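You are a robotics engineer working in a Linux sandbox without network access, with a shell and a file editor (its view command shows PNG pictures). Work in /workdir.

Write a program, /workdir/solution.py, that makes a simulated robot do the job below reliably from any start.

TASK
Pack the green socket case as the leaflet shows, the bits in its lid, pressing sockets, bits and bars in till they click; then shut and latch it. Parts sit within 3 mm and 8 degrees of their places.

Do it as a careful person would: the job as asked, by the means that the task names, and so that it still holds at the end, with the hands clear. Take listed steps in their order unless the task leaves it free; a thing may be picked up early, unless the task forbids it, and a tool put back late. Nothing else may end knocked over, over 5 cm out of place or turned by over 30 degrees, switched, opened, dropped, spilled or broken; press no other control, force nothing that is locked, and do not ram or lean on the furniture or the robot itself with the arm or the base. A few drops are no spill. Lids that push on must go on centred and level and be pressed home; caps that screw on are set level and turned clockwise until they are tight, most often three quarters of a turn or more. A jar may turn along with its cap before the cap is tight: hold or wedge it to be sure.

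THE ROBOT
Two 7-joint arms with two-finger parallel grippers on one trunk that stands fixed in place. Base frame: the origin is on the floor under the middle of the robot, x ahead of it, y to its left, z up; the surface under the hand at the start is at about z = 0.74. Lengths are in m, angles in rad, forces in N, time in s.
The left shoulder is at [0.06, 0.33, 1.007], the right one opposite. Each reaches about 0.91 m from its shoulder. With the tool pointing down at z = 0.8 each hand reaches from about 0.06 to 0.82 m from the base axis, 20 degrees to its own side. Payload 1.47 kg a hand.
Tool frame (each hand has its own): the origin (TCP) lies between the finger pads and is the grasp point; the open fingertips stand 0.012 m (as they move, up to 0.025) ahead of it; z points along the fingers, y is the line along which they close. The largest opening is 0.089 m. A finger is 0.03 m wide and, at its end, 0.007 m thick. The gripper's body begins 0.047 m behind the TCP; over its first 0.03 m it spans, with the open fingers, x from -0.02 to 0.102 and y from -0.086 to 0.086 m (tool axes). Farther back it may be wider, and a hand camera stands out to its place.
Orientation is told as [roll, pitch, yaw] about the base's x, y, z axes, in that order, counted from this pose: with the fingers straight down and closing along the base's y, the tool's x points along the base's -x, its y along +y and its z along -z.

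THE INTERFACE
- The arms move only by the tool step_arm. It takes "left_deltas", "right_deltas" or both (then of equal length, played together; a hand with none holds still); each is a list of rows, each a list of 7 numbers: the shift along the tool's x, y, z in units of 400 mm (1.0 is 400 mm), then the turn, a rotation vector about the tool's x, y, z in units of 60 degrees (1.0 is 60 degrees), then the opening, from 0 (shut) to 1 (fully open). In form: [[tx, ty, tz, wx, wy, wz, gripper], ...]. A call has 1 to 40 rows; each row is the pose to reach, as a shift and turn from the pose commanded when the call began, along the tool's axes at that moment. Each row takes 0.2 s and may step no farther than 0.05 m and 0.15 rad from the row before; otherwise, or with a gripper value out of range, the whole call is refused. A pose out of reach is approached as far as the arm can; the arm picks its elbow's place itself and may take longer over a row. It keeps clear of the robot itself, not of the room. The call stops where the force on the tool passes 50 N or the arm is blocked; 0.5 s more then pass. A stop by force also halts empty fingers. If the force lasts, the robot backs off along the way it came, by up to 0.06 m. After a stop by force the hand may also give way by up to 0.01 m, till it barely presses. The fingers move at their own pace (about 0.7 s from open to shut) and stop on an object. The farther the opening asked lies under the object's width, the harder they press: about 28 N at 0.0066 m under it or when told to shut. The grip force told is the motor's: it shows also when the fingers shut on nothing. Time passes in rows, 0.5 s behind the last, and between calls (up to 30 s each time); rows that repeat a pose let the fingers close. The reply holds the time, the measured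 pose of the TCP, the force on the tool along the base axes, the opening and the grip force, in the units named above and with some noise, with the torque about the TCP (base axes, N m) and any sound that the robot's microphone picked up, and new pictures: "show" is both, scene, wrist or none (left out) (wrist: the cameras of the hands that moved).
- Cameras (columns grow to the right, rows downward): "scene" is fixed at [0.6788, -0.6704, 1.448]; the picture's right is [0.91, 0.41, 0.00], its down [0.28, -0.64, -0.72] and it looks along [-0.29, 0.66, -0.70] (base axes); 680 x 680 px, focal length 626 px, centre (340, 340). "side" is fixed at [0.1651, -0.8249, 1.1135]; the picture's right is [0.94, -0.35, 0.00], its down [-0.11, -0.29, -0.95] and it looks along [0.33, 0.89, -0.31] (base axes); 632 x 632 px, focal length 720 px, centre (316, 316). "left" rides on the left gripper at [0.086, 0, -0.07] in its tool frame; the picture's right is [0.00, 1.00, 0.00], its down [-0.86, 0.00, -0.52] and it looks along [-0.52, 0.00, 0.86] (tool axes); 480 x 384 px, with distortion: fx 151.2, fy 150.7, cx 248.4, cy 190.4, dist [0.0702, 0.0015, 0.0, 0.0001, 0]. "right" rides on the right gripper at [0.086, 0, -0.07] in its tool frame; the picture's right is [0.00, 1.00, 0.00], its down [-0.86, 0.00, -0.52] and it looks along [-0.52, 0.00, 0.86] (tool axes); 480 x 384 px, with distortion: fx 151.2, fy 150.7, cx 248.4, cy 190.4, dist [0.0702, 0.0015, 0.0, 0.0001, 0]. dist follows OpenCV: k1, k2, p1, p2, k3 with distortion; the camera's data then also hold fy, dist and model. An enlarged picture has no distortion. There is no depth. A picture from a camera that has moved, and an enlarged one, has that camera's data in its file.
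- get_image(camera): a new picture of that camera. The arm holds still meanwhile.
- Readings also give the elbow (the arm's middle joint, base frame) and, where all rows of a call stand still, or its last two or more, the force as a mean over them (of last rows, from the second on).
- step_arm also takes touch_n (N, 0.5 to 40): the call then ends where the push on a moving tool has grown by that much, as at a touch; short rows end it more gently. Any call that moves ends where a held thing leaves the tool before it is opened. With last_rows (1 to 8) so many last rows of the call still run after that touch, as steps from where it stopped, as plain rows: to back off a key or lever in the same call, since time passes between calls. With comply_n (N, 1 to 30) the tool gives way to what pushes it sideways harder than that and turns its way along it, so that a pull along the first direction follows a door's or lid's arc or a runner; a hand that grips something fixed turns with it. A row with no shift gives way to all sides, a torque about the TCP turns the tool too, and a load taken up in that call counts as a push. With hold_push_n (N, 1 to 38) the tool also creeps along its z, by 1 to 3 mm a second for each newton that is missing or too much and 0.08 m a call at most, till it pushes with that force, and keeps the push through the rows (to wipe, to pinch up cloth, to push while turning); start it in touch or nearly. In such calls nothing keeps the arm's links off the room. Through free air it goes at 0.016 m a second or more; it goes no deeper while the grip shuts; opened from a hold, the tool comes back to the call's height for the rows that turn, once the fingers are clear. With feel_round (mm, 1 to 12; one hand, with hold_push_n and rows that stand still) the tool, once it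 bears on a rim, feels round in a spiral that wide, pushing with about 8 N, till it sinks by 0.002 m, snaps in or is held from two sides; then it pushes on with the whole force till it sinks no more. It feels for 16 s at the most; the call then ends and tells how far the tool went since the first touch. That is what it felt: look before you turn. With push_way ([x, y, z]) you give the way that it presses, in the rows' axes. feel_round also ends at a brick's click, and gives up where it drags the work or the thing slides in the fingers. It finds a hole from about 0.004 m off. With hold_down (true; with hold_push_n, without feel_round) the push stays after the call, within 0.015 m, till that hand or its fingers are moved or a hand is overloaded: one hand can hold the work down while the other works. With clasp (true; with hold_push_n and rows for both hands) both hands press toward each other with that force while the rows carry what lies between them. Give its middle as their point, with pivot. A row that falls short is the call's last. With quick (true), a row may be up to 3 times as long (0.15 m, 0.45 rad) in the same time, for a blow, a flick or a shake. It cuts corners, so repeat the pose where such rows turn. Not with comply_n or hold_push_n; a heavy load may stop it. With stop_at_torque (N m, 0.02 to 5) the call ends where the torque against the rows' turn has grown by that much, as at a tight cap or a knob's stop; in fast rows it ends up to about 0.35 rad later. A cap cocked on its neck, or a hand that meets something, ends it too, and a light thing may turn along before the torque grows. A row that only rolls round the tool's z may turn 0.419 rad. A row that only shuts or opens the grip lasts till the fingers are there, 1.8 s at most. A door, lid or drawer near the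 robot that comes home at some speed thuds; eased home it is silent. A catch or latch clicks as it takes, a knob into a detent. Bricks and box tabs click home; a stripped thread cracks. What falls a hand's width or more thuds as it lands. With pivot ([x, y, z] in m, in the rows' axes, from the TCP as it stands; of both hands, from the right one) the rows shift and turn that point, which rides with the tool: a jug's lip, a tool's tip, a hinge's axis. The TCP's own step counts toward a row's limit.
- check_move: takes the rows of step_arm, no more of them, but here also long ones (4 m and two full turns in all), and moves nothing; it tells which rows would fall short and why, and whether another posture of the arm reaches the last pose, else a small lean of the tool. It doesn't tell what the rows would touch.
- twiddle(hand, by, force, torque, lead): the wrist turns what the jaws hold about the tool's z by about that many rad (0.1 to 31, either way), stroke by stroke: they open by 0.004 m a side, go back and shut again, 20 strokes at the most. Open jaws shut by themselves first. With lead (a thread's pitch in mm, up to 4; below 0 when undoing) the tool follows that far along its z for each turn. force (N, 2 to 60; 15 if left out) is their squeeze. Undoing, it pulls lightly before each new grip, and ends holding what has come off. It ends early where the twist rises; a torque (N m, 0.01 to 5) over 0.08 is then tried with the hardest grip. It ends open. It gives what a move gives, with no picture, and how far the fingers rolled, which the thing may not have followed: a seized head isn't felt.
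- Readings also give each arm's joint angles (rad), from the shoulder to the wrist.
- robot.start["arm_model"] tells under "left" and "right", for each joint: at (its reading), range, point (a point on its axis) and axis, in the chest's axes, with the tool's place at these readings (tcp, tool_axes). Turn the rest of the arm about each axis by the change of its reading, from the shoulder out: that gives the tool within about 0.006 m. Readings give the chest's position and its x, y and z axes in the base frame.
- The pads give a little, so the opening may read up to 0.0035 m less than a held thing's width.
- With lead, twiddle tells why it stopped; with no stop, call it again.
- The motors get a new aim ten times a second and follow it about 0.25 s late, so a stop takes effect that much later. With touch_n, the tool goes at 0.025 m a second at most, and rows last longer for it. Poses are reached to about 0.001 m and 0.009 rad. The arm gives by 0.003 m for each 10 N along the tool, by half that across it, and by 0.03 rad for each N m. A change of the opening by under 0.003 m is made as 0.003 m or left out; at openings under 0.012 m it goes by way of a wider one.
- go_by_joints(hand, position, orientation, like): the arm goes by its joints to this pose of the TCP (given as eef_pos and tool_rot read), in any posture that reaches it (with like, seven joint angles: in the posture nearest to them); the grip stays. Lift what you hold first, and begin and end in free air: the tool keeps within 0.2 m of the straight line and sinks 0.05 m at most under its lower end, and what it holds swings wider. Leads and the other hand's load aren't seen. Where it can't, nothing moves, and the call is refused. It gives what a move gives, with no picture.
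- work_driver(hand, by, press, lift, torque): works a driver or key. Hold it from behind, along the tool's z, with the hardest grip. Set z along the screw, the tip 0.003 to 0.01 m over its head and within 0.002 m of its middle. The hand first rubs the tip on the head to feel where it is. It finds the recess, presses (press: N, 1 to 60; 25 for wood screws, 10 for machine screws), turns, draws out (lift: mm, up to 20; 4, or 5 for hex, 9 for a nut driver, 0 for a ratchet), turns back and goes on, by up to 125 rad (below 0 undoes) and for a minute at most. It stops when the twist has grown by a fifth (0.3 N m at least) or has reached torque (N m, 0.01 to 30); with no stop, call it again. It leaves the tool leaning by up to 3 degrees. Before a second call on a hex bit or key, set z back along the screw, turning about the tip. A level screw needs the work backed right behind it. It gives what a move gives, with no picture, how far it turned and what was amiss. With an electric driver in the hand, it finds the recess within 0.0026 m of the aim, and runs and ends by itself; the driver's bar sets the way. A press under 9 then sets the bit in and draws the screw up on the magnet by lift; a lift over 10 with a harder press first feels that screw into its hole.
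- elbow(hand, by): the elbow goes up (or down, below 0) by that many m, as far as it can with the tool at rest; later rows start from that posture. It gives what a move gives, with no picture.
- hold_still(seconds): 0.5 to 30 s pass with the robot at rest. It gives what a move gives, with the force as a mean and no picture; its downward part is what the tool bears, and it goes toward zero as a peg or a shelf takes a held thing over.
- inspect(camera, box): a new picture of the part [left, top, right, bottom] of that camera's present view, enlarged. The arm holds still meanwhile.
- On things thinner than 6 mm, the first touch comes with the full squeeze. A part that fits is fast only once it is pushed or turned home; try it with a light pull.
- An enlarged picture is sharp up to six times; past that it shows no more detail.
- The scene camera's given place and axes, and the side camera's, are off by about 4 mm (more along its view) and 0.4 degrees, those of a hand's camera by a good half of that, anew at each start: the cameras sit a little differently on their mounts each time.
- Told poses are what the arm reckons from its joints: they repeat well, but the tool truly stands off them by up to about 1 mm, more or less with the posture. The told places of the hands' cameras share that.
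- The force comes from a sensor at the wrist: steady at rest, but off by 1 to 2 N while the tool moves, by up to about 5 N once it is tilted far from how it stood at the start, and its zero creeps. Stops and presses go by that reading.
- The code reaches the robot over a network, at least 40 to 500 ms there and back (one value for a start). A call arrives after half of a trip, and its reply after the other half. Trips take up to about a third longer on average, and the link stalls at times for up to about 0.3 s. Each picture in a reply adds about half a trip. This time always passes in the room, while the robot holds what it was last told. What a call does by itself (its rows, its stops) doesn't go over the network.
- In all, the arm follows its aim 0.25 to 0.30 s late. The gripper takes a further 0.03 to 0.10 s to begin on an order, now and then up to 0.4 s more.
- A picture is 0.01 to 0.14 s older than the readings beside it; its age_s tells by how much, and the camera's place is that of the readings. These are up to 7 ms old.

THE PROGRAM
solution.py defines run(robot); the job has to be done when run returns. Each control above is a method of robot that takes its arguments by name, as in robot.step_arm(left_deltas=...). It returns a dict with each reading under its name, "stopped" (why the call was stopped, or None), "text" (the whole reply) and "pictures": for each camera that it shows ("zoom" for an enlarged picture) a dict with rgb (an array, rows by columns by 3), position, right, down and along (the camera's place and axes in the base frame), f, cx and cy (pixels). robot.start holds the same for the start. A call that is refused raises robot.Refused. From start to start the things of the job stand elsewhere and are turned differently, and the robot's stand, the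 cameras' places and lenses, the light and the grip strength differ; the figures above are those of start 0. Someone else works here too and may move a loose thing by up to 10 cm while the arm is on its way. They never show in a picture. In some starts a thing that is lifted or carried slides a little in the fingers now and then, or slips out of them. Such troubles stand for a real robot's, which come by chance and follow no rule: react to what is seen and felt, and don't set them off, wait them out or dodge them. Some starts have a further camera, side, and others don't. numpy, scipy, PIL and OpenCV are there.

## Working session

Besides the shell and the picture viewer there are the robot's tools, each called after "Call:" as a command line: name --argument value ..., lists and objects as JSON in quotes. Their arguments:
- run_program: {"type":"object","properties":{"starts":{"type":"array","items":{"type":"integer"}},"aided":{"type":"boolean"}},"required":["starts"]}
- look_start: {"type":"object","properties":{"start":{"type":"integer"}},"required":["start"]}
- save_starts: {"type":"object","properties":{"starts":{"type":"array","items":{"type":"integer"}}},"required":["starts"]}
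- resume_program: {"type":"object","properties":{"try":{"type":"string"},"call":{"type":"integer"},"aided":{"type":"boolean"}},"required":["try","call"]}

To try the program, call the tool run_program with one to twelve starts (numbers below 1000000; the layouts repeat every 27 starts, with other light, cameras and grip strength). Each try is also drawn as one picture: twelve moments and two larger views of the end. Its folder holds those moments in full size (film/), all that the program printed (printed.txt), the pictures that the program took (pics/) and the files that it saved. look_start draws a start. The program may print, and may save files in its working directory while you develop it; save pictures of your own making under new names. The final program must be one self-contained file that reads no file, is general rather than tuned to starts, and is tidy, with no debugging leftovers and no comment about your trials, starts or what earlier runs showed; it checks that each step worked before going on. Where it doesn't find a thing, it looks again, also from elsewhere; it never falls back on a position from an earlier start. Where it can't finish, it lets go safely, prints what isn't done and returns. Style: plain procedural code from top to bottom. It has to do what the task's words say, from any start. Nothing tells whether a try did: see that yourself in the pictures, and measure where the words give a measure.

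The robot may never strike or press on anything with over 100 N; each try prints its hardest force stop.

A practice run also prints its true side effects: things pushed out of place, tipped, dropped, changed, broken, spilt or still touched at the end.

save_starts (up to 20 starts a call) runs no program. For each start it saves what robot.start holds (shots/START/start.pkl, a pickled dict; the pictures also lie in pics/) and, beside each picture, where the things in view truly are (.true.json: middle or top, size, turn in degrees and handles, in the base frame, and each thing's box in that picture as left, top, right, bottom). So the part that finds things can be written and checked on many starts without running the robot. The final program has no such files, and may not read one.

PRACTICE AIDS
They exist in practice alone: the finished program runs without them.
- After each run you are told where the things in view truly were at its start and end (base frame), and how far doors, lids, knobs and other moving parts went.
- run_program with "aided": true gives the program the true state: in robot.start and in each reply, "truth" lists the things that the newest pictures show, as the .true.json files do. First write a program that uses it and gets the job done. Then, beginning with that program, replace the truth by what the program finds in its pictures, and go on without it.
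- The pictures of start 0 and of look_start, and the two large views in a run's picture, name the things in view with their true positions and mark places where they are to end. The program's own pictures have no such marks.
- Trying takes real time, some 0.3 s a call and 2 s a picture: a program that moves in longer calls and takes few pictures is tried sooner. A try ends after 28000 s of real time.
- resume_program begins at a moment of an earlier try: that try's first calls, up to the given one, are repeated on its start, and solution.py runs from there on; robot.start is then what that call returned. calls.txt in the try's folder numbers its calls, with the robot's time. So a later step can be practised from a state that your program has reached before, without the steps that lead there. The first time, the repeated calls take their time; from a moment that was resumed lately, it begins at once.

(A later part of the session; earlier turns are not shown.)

```bash
cd /workdir && cat src/80_closing.py src/90_main.py; cat dev/devlog.py dev/lg.sh dev/key.sh dev/calls.sh
```

```text
# ---------------------------------------------------------------- shutting and latching the case

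def on_flap(case, lid, fold, point):
    """A point of the latch flap, in mm from its pivot, with the lid swung and the flap folded up by these degrees."""
    pivot = case @ shift(0.078, 0, 0.027) @ turn(y=-lid * DEG) @ shift(0.158, 0, -0.0045)
    return apply(pivot @ turn(y=-fold * DEG), np.multiply(point, MM))


def lid_strokes(case, yaw, pitch, first_roll):
    """Tool poses that fold the flap up in two strokes, swing the lid over by it, and lower the lid on one finger."""
    def tool(point, roll, opening, depth, aside):
        depth = (depth - 11 * np.sin(abs(pitch) * DEG)) / np.cos(pitch * DEG)
        stance = tool_pose((aside * MM, 0, 0), yaw * DEG, (0, pitch * DEG))
        return moved_to(case, point) @ turn(y=-roll * DEG) @ stance @ shift(z=depth * MM - tip_reach(opening * MM))

    folds = [(20, -5), (20, 0), *[(fold, 2) for fold in range(20, 51, 5)], (50, -6), (30, -1),
             *[(fold, 0) for fold in range(35, 76, 5)]]
    fold_up = [tool(on_flap(case, 0, fold, (27.5, 0, -5.5)), first_roll, 48, 13 - 0.4 * first_roll, -24 - press)
               for fold, press in folds]
    rolls = [(lid, np.interp(lid, (30, 140), (first_roll, 52))) for lid in range(0, 141, 4)]
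    swing_over = [tool(on_flap(case, lid, min(78, 93 + roll - lid), (25, 0, 0)), roll, 10, 10, 0)
                  for lid, roll in rolls]
    lower = [tool(on_flap(case, lid, -3, (25, 0, 4.5)), 52, 22, 10, 11)
             for lid in [*range(140, 174, 2), *np.arange(174, 182, 0.5)]]
    return fold_up, swing_over, lower


def lid_stance(job, case):
    """The hand and the stance with which the lid is shut most easily, and the cost."""
    options = []
    for stance in itertools.product((90, -90), (0, 20, -20, 35, -35), (0, 6, 12)):
        poses = np.array([pose for poses in lid_strokes(case, *stance) for pose in poses[::6]])
        room = clearance(room_blocks(job), poses, gripper_balls(0.048)).min()
        for hand in HANDS:
            cost = strain(room, reach(job, hand, poses).min(), 0.005) + abs(stance[1]) / 20 + stance[2] / 12
            options.append((cost, hand, stance))
    return min(options)


def lid_in_reach(job, case):
    return lid_stance(job, case)[0] < 5


def clips_in_reach(job, case):
    clips = [np.array([case @ tool_pose((0.158, y * MM, 0.036), yaw) for y in BIT_CLIPS]) for yaw in (0, np.pi)]
    return np.max([reach(job, hand, tools) for hand in HANDS for tools in clips], axis=0).min() > 0.15


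def draw_case(job, in_reach):
    """If the case stands too far off for the next step, draw it nearer by the wall at its hinge, just far enough."""
    distance = next((step for step in np.arange(0, 0.13, 0.015) if in_reach(job, job["case"] @ shift(-step))), 0)
    if distance > 0:
        hand = "left" if job["case"][1, 3] > 0 else "right"
        behind_wall = tool_pose((0.107, 0, 0.017 + tip_reach(0.08)), 0)
        log("--- draw", distance)  #dev
        park(job, other(hand))
        for _ in range(2):
            travel(job, hand, job["case"] @ behind_wall, 0.08)
            track_case(job, hand, (0.107, 0, 0), 0.1)
        tool = job["case"] @ behind_wall
        settle(job, hand, shift(z=0.025) @ tool)
        if feel(job, hand, tool, 5):
            raise Setback("the fingers met something in the lid")
        feel(job, hand, tool @ shift(distance + 0.01), 25)
        ease_off(job, hand)
        glide(job, hand, job[hand]["aim"] @ shift(-0.003))
        place_case(job, shift(*(job[hand]["pose"] - tool)[:2, 3]) @ job["case"])
        rise(job, hand)
        track_case(job, hand, (0.107, 0, 0), 0.1)


def sight_shut_case(job, hand):
    """Measure the shut case from above."""
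    arm = job[hand]
    station = job["case"] @ tool_pose((0, 0, 0.19), side_of(hand) * 90 * DEG, (0, 10 * DEG))
    station[:2, 3] += (job["case"] - station @ arm["mount"])[:2, 3]
    park(job, other(hand))
    fly(job, hand, station, 0.06)
    views = [photograph(job, hand, ring(apply(job["case"], (0, y, 0.054)), 0.11)) for y in (0.07, -0.07)]
    dump(job, "shut", views=views, case=job["case"], truth=job["robot"].truth)  #dev
    case = find_shut_case(views)
    if case is None:
        raise Setback("the shut case is not in view")
    job["case"], job["shut"] = case, True


def shut_lid(job):
    """Swing the lid over by its latch flap and ease it down."""
    cost, hand, stance = lid_stance(job, job["case"])
    if np.isinf(cost):
        raise Setback("the latch flap is out of reach")
    arm = job[hand]
    log("--- lid", hand, stance)  #dev
    park(job, other(hand))
    for _ in range(2):
        travel(job, hand, lid_strokes(job["case"], *stance)[0][0], 0.048)
        track_case(job, hand, (0.18, 0, 0), 0.1)
    fold_up, swing_over, lower = lid_strokes(job["case"], *stance)
    settle(job, hand, shift(z=0.03) @ fold_up[0])
    if feel(job, hand, fold_up[0], 5):
        raise Setback("the fingers met something beside the latch flap")
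    follow(job, hand, fold_up)
    glide(job, hand, swing_over[0], pace=0.01)
    for poses in ([arm["aim"]], swing_over[:6], swing_over[6:18], swing_over[18:]):
        follow(job, hand, poses, 0)
        if not 0.002 < arm["width"] < 0.02:
            raise Setback("the latch flap is not between the fingers")
    play(job, hand, [arm["aim"]], 0.014)
    glide(job, hand, lower[0], 0.022, 0.002)
    play(job, hand, lower, touch_n=12)
    glide(job, hand, arm["aim"] @ shift(z=-0.03), pace=0.005)
    glide(job, hand, raised(arm["aim"], TABLE + 0.13), pace=0.02)
    sight_shut_case(job, hand)


def latch_strokes(case, roll):
    """Tool poses that fold the flap down, the pose from which it is pressed, and the one that backs the case."""
    def shut_fingers(tip, pitch):
        return moved_to(case, tip) @ turn(x=roll * DEG) @ turn(y=pitch * DEG) @ DOWN @ shift(z=-tip_reach(0))

    fold_down = [shut_fingers(on_flap(case, 180, fold, (19.5, 0, -5)), -8) @ shift(0.012, 0, 0.004)
                 for fold in range(-25, 86, 5)]
    before = shut_fingers(apply(case, (-0.108, 0, 0.002 + 0.006 * np.sin(abs(roll) * DEG))), 0)
    behind = case @ tool_pose((0.091, 0, 0.01 + tip_reach(0.06)), np.pi)
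    return fold_down, before, behind


def latch_stance(job):
    """The hand that presses the latch, and how far it rolls to its own side to keep clear of the other arm."""
    options = []
    for hand, lean in itertools.product(HANDS, (0, 15, 30)):
        fold_down, before, behind = latch_strokes(job["case"], -lean * side_of(hand))
        tools = {hand: np.array([raised(fold_down[0], TABLE + 0.13), before]), other(hand): behind[None]}
        slacks = [reach(job, each, poses).min() for each, poses in tools.items()]
        spines = [arm_line(job[each], poses) for each, poses in tools.items()]
        apart = norm(spines[0][:, None] - spines[1]).min()
        options.append((min(*slacks, 6 * (apart - 0.12), 0.3) - lean / 1000, hand, -lean * side_of(hand)))
    log("latch options", options)  #dev
    return max(options)[1:]


def step_both(job, goals):
    """Move both hands at once. Returns why they stopped, or None."""
    reply = job["robot"].step_arm(**{hand + "_deltas": [row_to(job[hand], goals[hand])] * 2 for hand in HANDS})
    note_readings(job, reply)
    listen(job, reply)
    for hand in HANDS:
        job[hand]["aim"] = job[hand]["pose"] if reply["stopped"] else goals[hand]
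        log_move(job, hand, reply, 2, {})  #dev
    return reply["stopped"]


def latch(job):
    """Fold the flap down and press it onto its catch, with the other hand behind the case."""
    front, roll = latch_stance(job)
    back = other(front)
    fold_down, before, behind = latch_strokes(job["case"], roll)
    inward = {front: job["case"][:3, 0], back: -job["case"][:3, 0]}
    log("--- latch", front)  #dev
    park(job, front)
    clear_of_case = shift(*-0.016 * inward[back]) @ behind
    travel(job, back, raised(clear_of_case, TABLE + 0.12), 0.06)
    if feel(job, back, clear_of_case, 5) or not feel(job, back, shift(*0.005 * inward[back]) @ behind, 2.5):
        raise Setback("the back of the case is not where it was seen")
    log("back at", fmt(apply(inverse(job["case"]), job[back]["pose"][:3, 3])))  #dev
    travel(job, front, raised(fold_down[0], TABLE + 0.12), 0)
    job["clicked"] = False
    if feel(job, front, fold_down[0], 5):
        raise Setback("the fingers met something over the latch flap")
    play(job, front, fold_down, touch_n=15)
    glide(job, front, shift(*-0.008 * inward[front]) @ job[front]["aim"], pace=0.005)
    feel(job, front, shift(*-0.004 * inward[front]) @ before, 5)
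    for _ in range(24):
        if job["clicked"] or norm(job[front]["force"]) > 42:
            break
        steps = {hand: 0.002 if hand == front or norm(job[front]["force"]) > 5 else 0 for hand in HANDS}
        goals = {hand: push_step(job[hand], inward[hand], steps[hand], 0.15 * MM * job[hand]["force"])
                 for hand in HANDS}
        if step_both(job, goals):
            break
    job["latched"] = job["clicked"]
    step_both(job, {hand: moved_to(job[hand]["aim"], job[hand]["pose"][:3, 3] - 0.01 * inward[hand]) for hand in HANDS})
    for hand in (back, front):
        glide(job, hand, raised(job[hand]["aim"], TABLE + 0.13), pace=0.015)
    park(job, front)
    log("===== latch clicked", job["latched"])  #dev
    if not job["latched"]:
        raise Setback("the latch has not clicked")


# ---------------------------------------------------------------- the job

def begin(robot):
    start = robot.start
    chest = shift(*start["chest position"])
    chest[:3, :3] = np.transpose(start["chest axes"])
    job = {"robot": robot, "parts": leaflet_parts(), "surveys": 0, "stale": True, "clicked": False,
           "shut": False, "latched": False}
    for hand in HANDS:
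        job[hand] = {"chest": chest, "part": None, "parked": False, "mount_error": np.zeros(3), "mount errors": [],
                     "model": {key: np.array(value, float) for key, value in start["arm_model"][hand].items()}}
    note_readings(job, start)
    for hand in HANDS:
        arm, lens = job[hand], start["pictures"][hand]
        arm.update(aim=arm["pose"], opening=min(arm["width"], FULL_OPENING), lens=lens,
                   mount=inverse(arm["pose"]) @ camera_pose(lens))
    return job


def pack(job, part):
    """Bring one part into its seat, looking again after each setback."""
    setbacks = 0
    for _ in range(14):
        if part["seated"] or setbacks == 5:
            break
        checkpoint(job)  #dev
        try:
            if job["stale"] or part["pose"] is None:
                survey(job)
            if part["pose"] is None:
                raise Setback(f"the {part['name']} is not in view")
            if part["kind"] == "bit":
                draw_case(job, clips_in_reach)
            way = next_move(job, part)
            log("--- move", part["name"], way["hand"], fmt(yaw_and_lean(way["tool"])[1], 1 / DEG, 0), "cost %.1f" % way["cost"], "seat" if way["rest"] is None else fmt(way["rest"][:3, 3]))  #dev
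            if take(job, part, way):
                if way["rest"] is None:
                    seat_part(job, way["hand"], way["goal"])
                else:
                    put_down(job, way["hand"], way)
        except (Setback, job["robot"].Refused) as setback:
            print(f"Setback with the {part['name']}: {setback}")
            log("!!!!!", setback)  #dev
            setbacks += 1
            for hand in HANDS:
                free_hand(job, hand)


def check_packing(job):
    """Look whether the ratchet, which no clip holds, still lies in its seat."""
    ratchet = next(part for part in job["parts"] if part["kind"] == "ratchet")
    hand = "left" if job["case"][1, 3] > 0 else "right"
    park(job, other(hand))
    travel(job, hand, job["case"] @ tool_pose((0.02, 0, 0.13), 0), 0.08)
    dump(job, "packed", views=[photograph(job, hand, ring(apply(job["case"], (x, y, 0.02)), 0.08)) for x in (0, 0.15) for y in (0.07, -0.07)], case=job["case"])  #dev
    if not lies_in_seat(job, hand, ratchet):
        ratchet["seated"], ratchet["pose"] = False, None
        pack(job, ratchet)
    if not ratchet["seated"]:
        raise Setback("the ratchet has left its seat")


def close_case(job):
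    """Shut and latch the case, looking again after each setback."""
    for _ in range(5):
        if job["latched"]:
            break
        checkpoint(job)  #dev
        try:
            if job["stale"]:
                survey(job)
            if job["shut"]:
                sight_shut_case(job, other(latch_stance(job)[0]))
            else:
                check_packing(job)
                draw_case(job, lid_in_reach)
                shut_lid(job)
            checkpoint(job)  #dev
            latch(job)
        except (Setback, job["robot"].Refused) as setback:
            print(f"Setback with the lid: {setback}")
            log("!!!!!", setback)  #dev
            job["stale"] = True
            for hand in HANDS:
                back_away(job, hand)


def run(robot):
    robot = Counting(robot)  #dev
    job = begin(robot)
    for part in job["parts"] * 3:
        pack(job, part)
    if all(part["seated"] for part in job["parts"]):
        close_case(job)
    for hand in HANDS:
        try:
            park(job, hand)
        except (Setback, robot.Refused) as setback:
            print(f"The {hand} hand is lifted but not parked: {setback}")
    left_out = [part["name"] for part in job["parts"] if not part["seated"]]
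    if left_out:
        print("Not done: the case is still open, and these are not packed:", ", ".join(left_out))
    elif not job["latched"]:
        print("Not done: the case is packed but not", "latched." if job["shut"] else "shut.")
    else:
        print("The case is packed, shut and latched.")


T0 = time.time()
STD = ("time_s", "left_", "right_", "chest", "right joints allow", "left joints allow", "truth")


def log(*a):
    with open("log.txt", "a") as f:
        print("[%4.0f]" % (time.time() - T0), *a, file=f)


def fmt(v, k=1000, n=1):
    return "(" + " ".join("%.*f" % (n, x * k) for x in np.ravel(v)) + ")"


def log_move(job, hand, reply, n, options):
    arm = job[hand]
    yaw, lean = yaw_and_lean(arm["pose"])
    extra = [l for l in reply["text"].split("\n") if not l.startswith(STD)]
    log("   #%d t%.0f %s n%d" % (getattr(job["robot"], "calls", 0), reply["time_s"], hand[0], n), fmt(arm["pose"][:3, 3]), fmt([yaw, *lean], 1 / DEG, 0), "err", fmt(arm["pose"][:3, 3] - arm["aim"][:3, 3]),
        "F", fmt(arm["force"], 1), "w %.1f/%.1f g%.0f" % (arm["width"] * 1000, arm["opening"] * 1000, reply[hand + "_grasp_force"]), "q", fmt(arm["joints"], 1, 2), "M", fmt(reply[hand + "_wrist_torque"], 1, 2), options or "", " | ".join(extra).replace("the force on the tool changed by as much as was asked; the commanded pose now lies on the row's line, as far along as the tool got", "TOUCH"))


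class Counting:
    def __init__(self, robot):
        self.robot, self.calls, self.start, self.Refused, self.truth = robot, 0, robot.start, robot.Refused, {}
        for t in robot.start.get("truth") or []:
            self.truth[t["name"]] = t

    def __getattr__(self, name):
        def call(**k):
            self.calls += 1
            r = getattr(self.robot, name)(**k)
            for t in r.get("truth") or []:
                self.truth[t["name"]] = t
            self.last = r
            return r
        return call


def dump(job, tag, **data):
    import pickle
    def slim(v):
            return {k: (cv2.imencode(".png", x)[1].tobytes() if k == "rgb" else slim(x)) for k, x in v.items() if k not in ("robot", "layers", "colour", "heights")}
        if isinstance(v, (list, tuple)):
            return type(v)(slim(x) for x in v)
        return v
    pickle.dump(slim(data), open("d%04d_%s.pkl" % (job["robot"].calls, tag), "wb"))


def checkpoint(job):
    import pickle
    state = {k: v for k, v in job.items() if k != "robot"}
    state["parts"] = [{k: v for k, v in p.items() if k != "model"} for p in job["parts"]]
    for h in HANDS:
        state[h] = {**job[h], "lens": {k: v for k, v in job[h]["lens"].items() if k != "rgb"}}
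    pickle.dump(state, open("k%04d.pkl" % job["robot"].calls, "wb"))
#!/bin/bash
# lg.sh run from to
awk "/$2/,/$3/" runs/$1/log.txt | sed 's/^\[ *[0-9]*\] *//; s/ q ([^)]*)//; s/ M ([^)]*)//; s/stops so far: [0-9]*, the hardest at [0-9]* N//; s/stopped in row [0-9]* ([a-z]* hand)://' | cut -c1-${4:-150}
#!/bin/bash
# key.sh run  : the key lines only
grep -vE "^\[ *[0-9]+\] +#|calibrate|^\[ *[0-9]+\] match|latch options|case score" runs/$1/log.txt | sed 's/^\[ *[0-9]*\] *//; s/ mm socket//; s/ deg//' | cut -c1-${2:-100}
#!/bin/bash
# calls.sh run pattern : lines matching, with the number of the last call before
awk -v p="$2" '{if (match($0,/#[0-9]+ t/)) c=substr($0,RSTART+1,RLENGTH-3); else if ($0 ~ p) {sub(/^\[ *[0-9]*\] */,""); print c, $0}}' runs/$1/log.txt | cut -c1-${3:-110}
```

```bash
cd /workdir && dev/calls.sh 024_start144 "long bar|survey|!!!!" 170 | head -70; cat runs/024_start144/printed.txt | head -40; ls runs/024_start144 | grep -v "^k" | tr '\n' ' ' | cut -c1-3000
```

```text
Setback with the 14 mm socket: the 14 mm socket is not where it was
Setback with the 17 mm socket: the 17 mm socket has not gone home
Setback with the 17 mm socket: the 17 mm socket has not gone home
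Setback with the long bar: the long bar is not where it was
Setback with the long bar: the fingers met something over the long bar
Setback with the long bar: the long bar is not where it was
Setback with the long bar: the long bar is not where it was
Setback with the long bar: the long bar is not where it was
Setback with the short bar: the right hand was stopped: stopped in row 5 (right hand): the held thing left the tool; the commanded pose is now the measured one
Setback with the long bar: the long bar is not where it was
Setback with the long bar: the long bar is not in view
Setback with the long bar: the long bar is not where it was
Setback with the long bar: the long bar is not in view
Setback with the long bar: the long bar is not in view
Setback with the long bar: the long bar is not where it was
Setback with the long bar: the long bar is not in view
Setback with the long bar: the long bar is not in view
Setback with the long bar: the long bar is not where it was
Setback with the long bar: the long bar is not in view
Not done: the case is still open, and these are not packed: long bar
calls.txt d0040_survey.pkl d0045_sight.pkl d0051_held.pkl d0059_sight.pkl d0065_case.pkl d0066_held.pkl d0068_case.pkl d0069_held.pkl d0077_case.pkl d0078_held.pkl d0097_sight.pkl d0103_held.pkl d0111_sight.pkl d0117_case.pkl d0118_held.pkl d0120_case.pkl d0121_held.pkl d0129_case.pkl d0130_held.pkl d0146_sight.pkl d0152_held.pkl d0160_sight.pkl d0166_case.pkl d0167_held.pkl d0169_case.pkl d0170_held.pkl d0178_case.pkl d0179_held.pkl d0196_sight.pkl d0202_held.pkl d0210_sight.pkl d0216_case.pkl d0217_held.pkl d0220_case.pkl d0221_held.pkl d0229_case.pkl d0230_held.pkl d0250_sight.pkl d0256_held.pkl d0266_sight.pkl d0307_survey.pkl d0312_sight.pkl d0318_case.pkl d0319_held.pkl d0321_case.pkl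 d0322_held.pkl d0330_case.pkl d0331_held.pkl d0350_sight.pkl d0356_held.pkl d0364_sight.pkl d0370_case.pkl d0371_held.pkl d0373_case.pkl d0374_held.pkl d0382_case.pkl d0383_held.pkl d0405_sight.pkl d0411_held.pkl d0421_sight.pkl d0427_case.pkl d0428_held.pkl d0430_case.pkl d0431_held.pkl d0439_case.pkl d0440_held.pkl d0471_sight.pkl d0480_sight.pkl d0486_case.pkl d0487_held.pkl d0489_case.pkl d0490_held.pkl d0497_case.pkl d0498_held.pkl d0529_sight.pkl d0538_sight.pkl d0544_case.pkl d0545_held.pkl d0547_case.pkl d0548_held.pkl d0556_case.pkl d0557_held.pkl d0576_sight.pkl d0582_case.pkl d0583_held.pkl d0585_case.pkl d0586_held.pkl d0594_case.pkl d0595_held.pkl d0615_sight.pkl d0656_survey.pkl d0664_sight.pkl d0669_sight.pkl d0712_survey.pkl d0720_sight.pkl d0761_survey.pkl d0769_sight.pkl d0778_sight.pkl d0783_sight.pkl d0826_survey.pkl d0834_sight.pkl d0842_sight.pkl d0889_survey.pkl d0892_sight.pkl d0899_case.pkl d0900_held.pkl d0902_case.pkl d0903_held.pkl d0922_sight.pkl d0928_case.pkl d0929_held.pkl d0931_case.pkl d0932_held.pkl d0946_sight.pkl d0952_case.pkl d0953_held.pkl d0955_case.pkl d0956_held.pkl d0979_sight.pkl d0985_held.pkl d0995_sight.pkl d1001_case.pkl d1002_held.pkl d1004_case.pkl d1005_held.pkl d1025_sight.pkl d1031_case.pkl d1032_held.pkl d1034_case.pkl d1035_held.pkl d1059_sight.pkl d1065_case.pkl d1066_held.pkl d1068_case.pkl d1069_held.pkl d1091_sight.pkl d1097_case.pkl d1098_held.pkl d1100_case.pkl d1101_held.pkl d1121_sight.pkl d1127_case.pkl d1128_held.pkl d1130_case.pkl d1131_held.pkl d1150_sight.pkl d1157_case.pkl d1158_held.pkl d1160_case.pkl d1161_held.pkl d1184_sight.pkl d1193_sight.pkl d1198_sight.pkl d1239_survey.pkl d1281_survey.pkl d1287_sight.pkl d1330_survey.pkl d1372_survey.pkl d1414_survey.pkl d1422_sight.pkl d1463_survey.pkl d1505_survey.pkl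 d1547_survey.pkl d1555_sight.pkl d1596_survey.pkl film film.png log.txt pics printed.txt solution.py bash: dev/calls.sh: Permission denied
```

```bash
cd /workdir && cat dev/show.py dev/pick.py dev/vis.py dev/masks.py dev/resurvey.py; cat exp/res.py; cat dev/ed.py
```

```text
"""show.py run name tags [size] [first] [count] : montage of dumps"""
import sys; sys.path.insert(0,'/workdir/dev')
from vis import *
run,name,tags=sys.argv[1:4]; size=int(sys.argv[4]) if len(sys.argv)>4 else 300
first=int(sys.argv[5]) if len(sys.argv)>5 else 0; count=int(sys.argv[6]) if len(sys.argv)>6 else 12
M={p['name']:p['model'] for p in leaflet_parts()}; M['case']=case_model(leaflet_parts()); ims=[]
for f in sorted(glob.glob(f'/workdir/runs/{run}/d*.pkl')):
    b=f.split('/')[-1]
    if b[6:-4] not in tags.split(',') or int(b[1:5])<first: continue
    d,V=views_in(f)
    if name not in d.get('name',''): continue
    ims.append(overlay(V[0],[(M[d['name']],d['pose'])],size,pad=40,hidden=d.get('hidden',()),text='%s %s %.2f'%(b[1:-4],d['name'][:6],d['score']),crop=d['name']!='case' and 'full' not in sys.argv,lines='lines' in sys.argv))
    if len(ims)==count: break
save('/workdir/tmp/s1.png',mont(ims,min(len(ims),1300//size),size))
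"""pick.py size RUN:call[,call..] ... : montage of given dumps"""
import sys; sys.path.insert(0,'/workdir/dev')
from vis import *
size=int(sys.argv[1]); M={p['name']:p['model'] for p in leaflet_parts()}; M['case']=case_model(leaflet_parts()); ims=[]
for a in sys.argv[2:]:
    if ':' not in a: continue
    run,cs=a.split(':')
    for c in cs.split(','):
        f=glob.glob(f'/workdir/runs/*{run}/d{int(c):04d}_*.pkl')[-1]; d,V=views_in(f)
        ims.append(overlay(V[0],[(M[d['name']],d['pose'])],size,pad=60,hidden=d.get('hidden',()),text='%s %s %.2f'%(f.split('/')[-1][1:-4],d['name'][:6],d['score']),crop=d['name']!='case' and 'full' not in sys.argv,lines='lines' in sys.argv))
save('/workdir/tmp/s1.png',mont(ims,min(len(ims),1300//size),size))
import sys,subprocess; sys.path.insert(0,'/workdir/dev')
from util import *
subprocess.run([sys.executable,'/workdir/build.py','out=/workdir/tmp/sol.py'],stdout=subprocess.DEVNULL,check=True)
from sol import *
import sol
np.set_printoptions(precision=2,suppress=True,linewidth=200)
NUM=dict(ten=0,eleven=1,twelve=2,thirteen=3,fourteen=4,fifteen=5,seventeen=6,nineteen=7)
def survey_data(s,run='014'):
    d=loads(f'/workdir/runs/{run}_start{s}/*survey.pkl')[0]
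    for k in ('views','fingers','close'):
        for v in d[k]: v['layers']={}
    st=start(s); job={'left':{},'right':{}}; note_readings(job,st); d['cal']={}
    for h in HANDS:
        M0=inverse(job[h]['pose'])@camera_pose(st['pictures'][h]); V=[v for k in ('views','fingers','close') for v in d[k] if v['hand']==h]
        for v in V: v['tool']=v['camera']@inverse(M0)
        E=[-(inverse(v['tool'])@fit([v],finger_model(v['width']),[v['tool']]*4,(2.5,2.5,2.5,0,0,0),v['tool'])[0])[:3,3] for v in d['fingers'] if v['hand']==h and v['width']>.05]
        e=np.mean(E,0); d['cal'][h]=(M0,e)
        for v in V: v['camera']=shift(*v['tool'][:3,:3]@e)@v['camera']
    return d
def true_pose(t):
    n=t['name']
    if 'case' in n: return shift(*t['centre'][:2],.74)@turn(z=(t['yaw']+90)*DEG)@shift(.0015,-.0005)
    if 'bit' in n: return shift(*t['centre'])@turn(z=(t['yaw']-90)*DEG)
    if 'milli' in n and t['tilt']<45: return shift(*t['centre'])@turn(y=-np.pi/2)
    return shift(*t['centre'])@turn(z=t['yaw']*DEG)
def true_model(n):
    if 'case' in n: return case_model()
    if 'bit' in n: return bit_model(n.split()[0])
    if 'ratchet' in n: return ratchet_model()
    if 'bar' in n: return bar_model(150 if 'long' in n else 75)
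    a,c,w=SOCKETS[NUM[n.split()[0]]]; return socket_model(a,c,w/2)
def overlay(v,items,size=480,pad=15,lines=False,text='',hidden=(),crop=True):
    """items: (model, pose)"""
    P=[];M=[]
    for m,T in items:
        p,_,sh,b=aspect(v,clear_pixels(v,hidden),m,T[None]); P.append(project(v,apply(T,p[0]))[0][sh[0]]); M.append(m[sh[0]])
    P=np.vstack(P+[np.zeros((0,2))]); M=np.vstack(M+[np.zeros((0,12))])
    if len(P) and crop: c=(P.min(0)+P.max(0))/2; h=max(np.ptp(P[:,0])/2,np.ptp(P[:,1])/2*1.25)+pad
    else: c=np.array([240,192]); h=240
    k=size/2/h; A=np.array([[k,0,size/2-k*c[0]],[0,k,size*.4-k*c[1]]])
    im=(255*(v['rgb']/255.)**.75).astype(np.uint8)
    if lines: im[layer(v,'lines')]=(255,0,255)
    o=cv2.warpAffine(im,A,(size,int(size*.8)),flags=cv2.INTER_LINEAR)
    for p,m in zip(P@A[:,:2].T+A[:,2],M):
        if m[10]==0: cv2.circle(o,tuple(np.int32(p*16)),20,(0,255,0),-1,cv2.LINE_AA,4)
    cv2.putText(o,text,(3,14),0,.45,(0,0,0),3); cv2.putText(o,text,(3,14),0,.45,(255,255,0),1); return o

def old_view(f,cal):
    v=asview(load(f)); M0,e=cal[v['hand']]; v['tool']=v['camera']@inverse(M0); v['camera']=shift(*v['tool'][:3,:3]@e)@v['camera']; v['layers']={}; v['file']=f.split('/')[-1][:-4]; return v

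def state(f):
    import pickle
    job=pickle.load(open(f,'rb')); M={p['name']:p['model'] for p in leaflet_parts()}
    for p in job['parts']: p['model']=M[p['name']]
    return job
def views_in(f):
    d=load(f); V=([d['view']] if 'view' in d else [])+list(d.get('views',[]))
    for v in V: v['layers']={}
    return d,V
def true_case(s):
    T=truth(s); return true_pose(T['green socket case'] if isinstance(T,dict) else [x for x in T if 'case' in x['name']][0])
"""masks.py RUN/dNNNN ... : survey mosaic with the places tried"""
import sys; sys.path.insert(0,'/workdir/dev')
from vis import *
import os
sol.log=lambda *a: print(*a) if a[0]=='match' else 0
ims=[]
for f in sys.argv[1:]:
    f=f'/workdir/runs/{f}_survey.pkl'; n=int(f.split('/')[-1][1:5]); K=sorted(glob.glob(os.path.dirname(f)+'/k*.pkl'))
    job=state([k for k in K if int(k[-8:-4])<n][-1]); d,V=views_in(f)
    if 'room' not in job: job['room']=find_room(V)
    place_case(job,find_case(job,V)); masks=[]
    def spy(mask,closing,area):
        if area>200: masks.append(mask)
        return middles(mask,closing,area)
    sol.middles=spy; find_parts(job,V); print([p['name'] for p in missing(job)])
    top=np.uint8(np.clip(mosaic(V)['rgb'],0,255)); a=top.copy()
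    for m,c in zip(masks[::-1],[(255,0,0),(0,255,0)][-len(masks):]): a[m]=c
    ims+=[top[::-1,::-1][:,40:-40],a[::-1,::-1][:,40:-40]]
save('/workdir/tmp/s1.png',np.vstack([np.hstack(ims[i:i+2]) for i in range(0,len(ims),2)]))
"""resurvey.py file... : redo surveys with the seated flags of the checkpoint before"""
import sys; sys.path.insert(0,'/workdir/dev')
from vis import *
import os
only=os.environ.get('ONLY','')
sol.log=lambda *a: print('  ',*[x for x in a[1:] if only in x]) if a[0]=='match' and any(only in x for x in a[1:]) else 0
for f in sys.argv[1:]:
    n=int(f.split('/')[-1][1:5]); K=sorted(glob.glob(os.path.dirname(f)+'/k*.pkl'))
    job=state([k for k in K if int(k[-8:-4])<n][-1]); d,V=views_in(f)
    if 'room' not in job: job['room']=find_room(V)
    case=find_case(job,V)
    print(f)
    if case is None: continue
    place_case(job,case); find_parts(job,V); print('   missing',[p['name'] for p in missing(job)],[fmt(p['pose'][:2,3],n=0) for p in job['parts'] if only and only in p['name'] and p['pose'] is not None])


def resumed(robot, kfile):
    import pickle
    robot = Counting(robot)
    job = pickle.load(open("/workdir/runs/" + kfile, "rb"))
    models = {p["name"]: p["model"] for p in leaflet_parts()}
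    for p in job["parts"]:
        p["model"] = models[p["name"]]
    job["robot"] = robot
    note_readings(job, robot.hold_still(seconds=0.5))
    for hand in HANDS:
        arm = job[hand]
        arm["aim"], arm["opening"] = arm["pose"], min(arm["width"], FULL_OPENING)
        arm["lens"]["rgb"] = np.zeros((384, 480, 3), np.uint8)
    return job
import re,glob
def F(k): return glob.glob('/workdir/src/%s*'%k)[0]
def sub(k,a,b,n=1):
    f=F(k); s=open(f).read(); assert a in s,(f,a); open(f,'w').write(s.replace(a,b) if n==0 else s.replace(a,b,n))
def put(k,name,text):
    """replace the top-level def name by text"""
    f=F(k); s=open(f).read(); m=re.search(r'^def %s\(.*?(?=\n\n\n|\n?\Z)'%name,s,re.S|re.M); assert m,(f,name)
    t=s[:m.start()]+text.strip('\n')+s[m.end():]
    if not text.strip(): t=s[:m.start()].rstrip('\n')+s[m.end():]
    open(f,'w').write(t)
```

```bash
cd /workdir && chmod +x dev/*.sh; bash dev/calls.sh 024_start144 "long bar|survey|!!!!" 150 | head -50; timeout 200 python3 dev/show.py 024_start144 "long bar" sight 320 0 12 full
```

```text
33 match 19 mm socket (0 0 71 53 0) long bar (0 0 0 0 0) short bar (58 0 0 0 0) white bit (0 46 0 73 0)
33 match long bar (0 0 0 0 0)
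33 match long bar (48 0 0 0 0 0 0 0 0 0 0 0 0 0 0 52 0 0)
33 survey (502.7 26.1 740.0) []
265 !!!!! the 14 mm socket is not where it was
300 match 14 mm socket (56 0 0 0 57 0 63) 19 mm socket (0 62 0 0 62 0 0) long bar (0 0 50 0 0 0 0) short bar (0 0 0 54 0 55 0) blue bit (67 0 0 0 56 0
300 survey (502.0 26.0 740.0) []
460 !!!!! the 17 mm socket has not gone home
518 !!!!! the 17 mm socket has not gone home
610 --- move long bar left (0 -0) cost 4.1 seat
615 sight long bar (-0.7 -3.1 -2.3) 2.5 deg 0.47
615 !!!!! the long bar is not where it was
649 match long bar (0 0 0 0 0) short bar (0 0 0 60 0) white bit (0 70 0 0 0)
649 match long bar (0 0 0 0 0 0 0 0 0)
649 match long bar (0 0 0 0 0 0 0 0 0 0 0 0 0 0 47 0 0 55)
649 survey (500.1 27.9 740.0) []
649 --- move long bar left (11 29) cost 8.1 (536.0 240.0 747.2)
664 sight long bar (4.6 -10.9 -8.2) 174.7 deg 0.52
664 --- move long bar left (-0 5) cost 5.4 seat
669 sight long bar (-0.6 1.8 -1.4) 0.9 deg 0.48
671 !!!!! the fingers met something over the long bar
705 match long bar (0 0 0 0) short bar (45 63 0 0) white bit (0 0 72 51)
705 match long bar (0 0 0 0)
705 match long bar (49 0 0 0 0 0 0 0 0 0 0 0 0 46 0 0 0 49)
705 survey (500.6 27.9 740.0) []
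705 --- move long bar left (0 -4) cost 2.1 seat
720 sight long bar (-3.2 -10.0 -17.5) 7.9 deg 0.40
720 !!!!! the long bar is not where it was
754 match long bar (0 0 0) short bar (58 0 57) white bit (0 73 57)
754 match long bar (0 0 0 0 0)
754 match long bar (0 0 0 0 0 0 0 0 0 0 0 0 0 0 0 0 51 0)
754 survey (500.6 27.7 740.0) []
754 --- move long bar left (11 28) cost 7.3 (536.0 240.0 747.2)
769 sight long bar (5.5 -12.2 -0.3) 177.8 deg 0.47
769 --- move long bar right (-0 -27) cost 6.3 (536.0 240.0 747.2)
778 sight long bar (1.8 9.3 -11.6) 175.1 deg 0.51
778 --- move long bar right (-0 -31) cost 8.8 (472.0 240.0 747.2)
783 sight long bar (-3.7 -8.2 6.2) 0.8 deg 0.44
783 !!!!! the long bar is not where it was
819 match long bar (0 0 0 0) short bar (61 0 0 0) white bit (46 72 0 0)
819 match long bar (0 0 0 0 0 0 0 0 0 0 0)
819 match long bar (0 0 0 0 0 0 0 0 0 0 0 0 0 50 0 0 49 0)
819 survey (500.2 28.0 740.0) []
819 --- move long bar left (-0 4) cost 3.4 seat
834 sight long bar (5.4 13.9 -1.2) 173.6 deg 0.27
834 !!!!! the long bar is not where it was
846 !!!!! the right hand was stopped: stopped in row 5 (right hand): the held thing left the tool; the commanded pose is now the measured one
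882 match long bar (0 0 0) short bar (0 67 49) white bit (74 0 52)
882 match long bar (0 0 0)
882 match long bar (0 0 0 0 0 0 0 0 0 0 0 0 0 0 0 49 0 0)
```

View /workdir/tmp/s1.png

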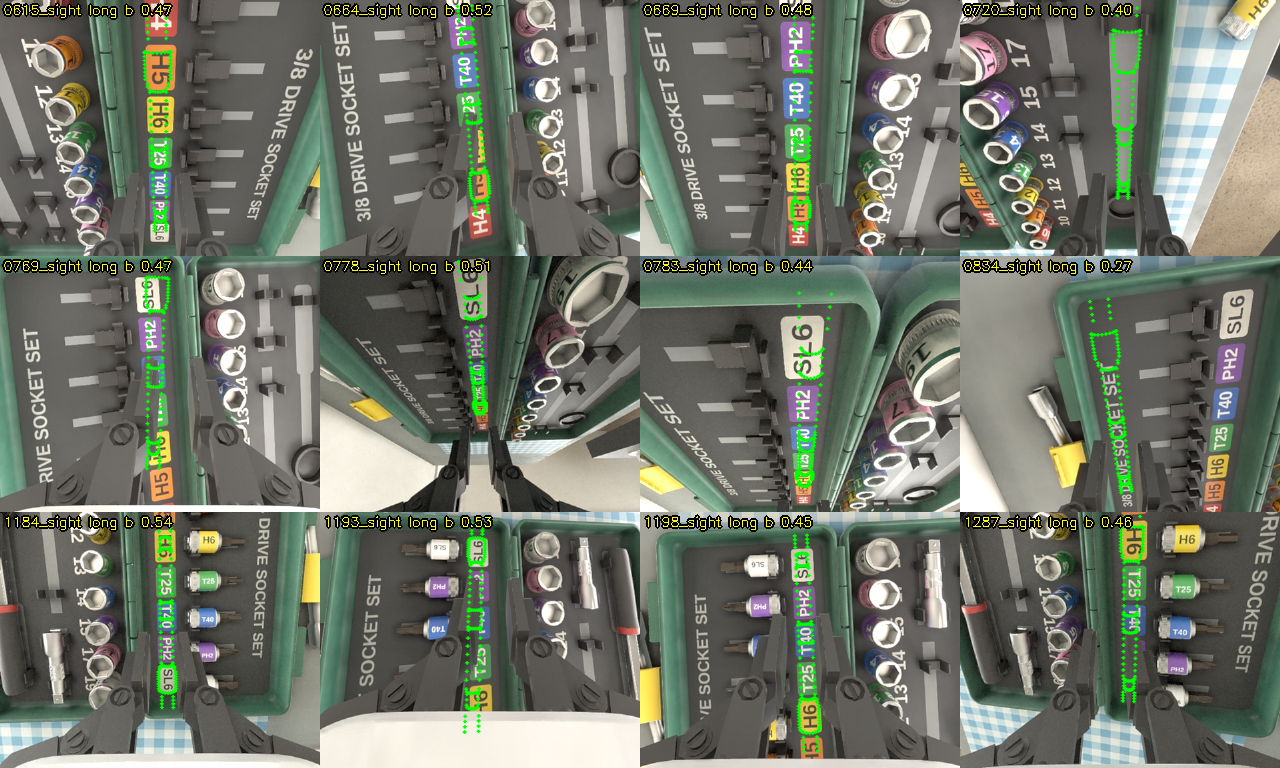

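```bash
cd /workdir && timeout 500 python3 dev/masks.py 024_start144/d0040 024_start152/$(ls runs/024_start152 | grep survey | head -1 | cut -c1-5) | cut -c1-200; bash dev/calls.sh 024_start152 "long bar|survey|!!!!" 130 | grep -v match | head -70
```

```text
match 10 mm socket (60 0 62) ratchet (0 79 0) red bit (70 0 0)
match 11 mm socket (52 60) orange bit (72 0)
match 12 mm socket (61 52) yellow bit (0 70)
match 13 mm socket (56 64) green bit (76 46)
match 14 mm socket (70 55) blue bit (0 70)
match 15 mm socket (65 53) purple bit (0 72)
match 17 mm socket (62)
match 19 mm socket (0 0 71 53 0) long bar (0 0 0 0 0) short bar (58 0 0 0 0) white bit (0 46 0 73 0)
match long bar (0 0 0 0 0)
match long bar (48 0 0 0 0 0 0 0 0 0 0 0 0 0 0 52 0 0)
[]
match 10 mm socket (45 63 48) ratchet (0 0 73) red bit (65 0 0)
match 11 mm socket (54 59) orange bit (76 0)
match 12 mm socket (72 46) yellow bit (48 74)
match 13 mm socket (53 60) green bit (70 0)
match 14 mm socket (0 63) blue bit (62 49)
match 15 mm socket (50 61) purple bit (73 52)
match 17 mm socket (77)
match 19 mm socket (0 0 77 0 0) long bar (65 0 0 0 0) short bar (0 58 0 0 0) white bit (59 48 0 66 0)
[]
32 survey (438.0 -46.4 740.0) []
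258 !!!!! the left hand was stopped: stopped in row 5 (left hand): the held thing left the tool; the commanded pose is now the mea
292 survey (438.6 -46.6 740.0) []
410 !!!!! the 15 mm socket has not gone home
464 !!!!! the 15 mm socket has not gone home
520 !!!!! the right hand was stopped: stopped in row 5 (right hand): the held thing left the tool; the commanded pose is now the m
556 survey (438.1 -45.9 740.0) []
668 --- move long bar left (-0 21) cost 6.6 (520.0 160.0 747.2)
671 sight long bar (-6.0 -3.0 0.0) 0.1 deg 0.54
671 --- move long bar left (-0 21) cost 9.9 (520.0 160.0 747.2)
673 sight long bar (3.5 1.8 0.0) 0.4 deg 0.57
676 !!!!! the fingers met something over the long bar
710 survey (437.9 -46.7 740.0) []
710 --- move long bar left (-0 21) cost 9.3 (520.0 160.0 747.2)
721 sight long bar (-0.9 -1.0 0.0) 0.3 deg 0.61
724 !!!!! the fingers met something over the long bar
758 survey (437.8 -46.5 740.0) []
758 --- move long bar right (-0 34) cost 8.8 (520.0 160.0 747.2)
766 sight long bar (-2.2 -0.8 0.0) 0.5 deg 0.66
769 !!!!! the fingers met something over the long bar
805 survey (437.5 -46.5 740.0) []
805 --- move long bar left (0 21) cost 6.2 (520.0 160.0 747.2)
816 sight long bar (-5.5 -1.9 0.0) 0.5 deg 0.56
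816 --- move long bar left (0 1) cost 6.1 seat
818 sight long bar (0.0 0.3 0.0) 0.5 deg 0.66
821 !!!!! the fingers met something over the long bar
855 survey (437.8 -46.5 740.0) []
855 --- move long bar left (11 21) cost 7.1 (520.0 160.0 747.2)
865 sight long bar (-4.3 -1.6 0.0) 0.3 deg 0.60
868 !!!!! the fingers met something over the long bar
901 survey (437.1 -46.5 740.0) []
915 !!!!! the right hand was stopped: stopped in row 5 (right hand): the held thing left the tool; the commanded pose is now the m
951 survey (436.6 -46.4 740.0) []
966 !!!!! the right hand was stopped: stopped in row 5 (right hand): the held thing left the tool; the commanded pose is now the m
1002 survey (437.4 -46.7 740.0) []
1276 --- move long bar left (-0 -21) cost 5.9 (520.0 160.0 747.2)
1281 sight long bar (-4.7 -1.9 0.0) 0.4 deg 0.74
1281 --- move long bar left (-0 -21) cost 9.4 (520.0 160.0 747.2)
1283 sight long bar (-0.4 0.3 0.0) 0.1 deg 0.62
1286 !!!!! the fingers met something over the long bar
1320 survey (436.9 -46.0 740.0) []
1320 --- move long bar left (-11 -21) cost 7.1 (520.0 160.0 747.2)
1330 sight long bar (-4.0 -2.3 0.0) 0.7 deg 0.69
1333 !!!!! the fingers met something over the long bar
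1366 survey (435.6 -46.9 740.0) []
1366 --- move long bar left (0 36) cost 5.4 (520.0 160.0 747.2)
1377 sight long bar (-5.4 -0.9 0.0) 1.3 deg 0.61
1377 --- move long bar left (0 1) cost 9.1 (520.0 160.0 747.2)
1381 sight long bar (-0.0 -0.4 0.0) 0.8 deg 0.62
1384 !!!!! the fingers met something over the long bar
1418 survey (436.2 -46.5 740.0) []
1418 --- move long bar right (0 34) cost 6.3 (520.0 160.0 747.2)
1426 sight long bar (-4.6 -1.6 0.0) 0.3 deg 0.64
1429 !!!!! the fingers met something over the long bar
1464 survey (436.5 -46.1 740.0) []
1464 --- move long bar left (0 36) cost 8.8 (520.0 160.0 747.2)
1475 sight long bar (1.3 -0.4 0.0) 0.6 deg 0.60
1478 !!!!! the fingers met something over the long bar
1512 survey (435.9 -46.4 740.0) []
1512 --- move long bar right (-0 -34) cost 5.5 (520.0 160.0 747.2)
1520 sight long bar (-5.3 -0.7 0.0) 0.0 deg 0.61
1520 --- move long bar left (-0 56) cost 9.8 (520.0 160.0 747.2)
1525 sight long bar (3.0 -0.4 0.0) 0.4 deg 0.58
1528 !!!!! the fingers met something over the long bar
1562 survey (436.3 -46.6 740.0) []
1562 --- move long bar left (11 21) cost 9.5 (520.0 160.0 747.2)
1572 sight long bar (0.3 -0.7 0.0) 2.0 deg 0.59
1579 held long bar (-1.8 0.0 3.8) 3.7 deg 0.61
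1584 --- move long bar left (0 1) cost 0.3 seat
1585 sight long bar (0.8 -0.7 0.0) 0.3 deg 0.62
```

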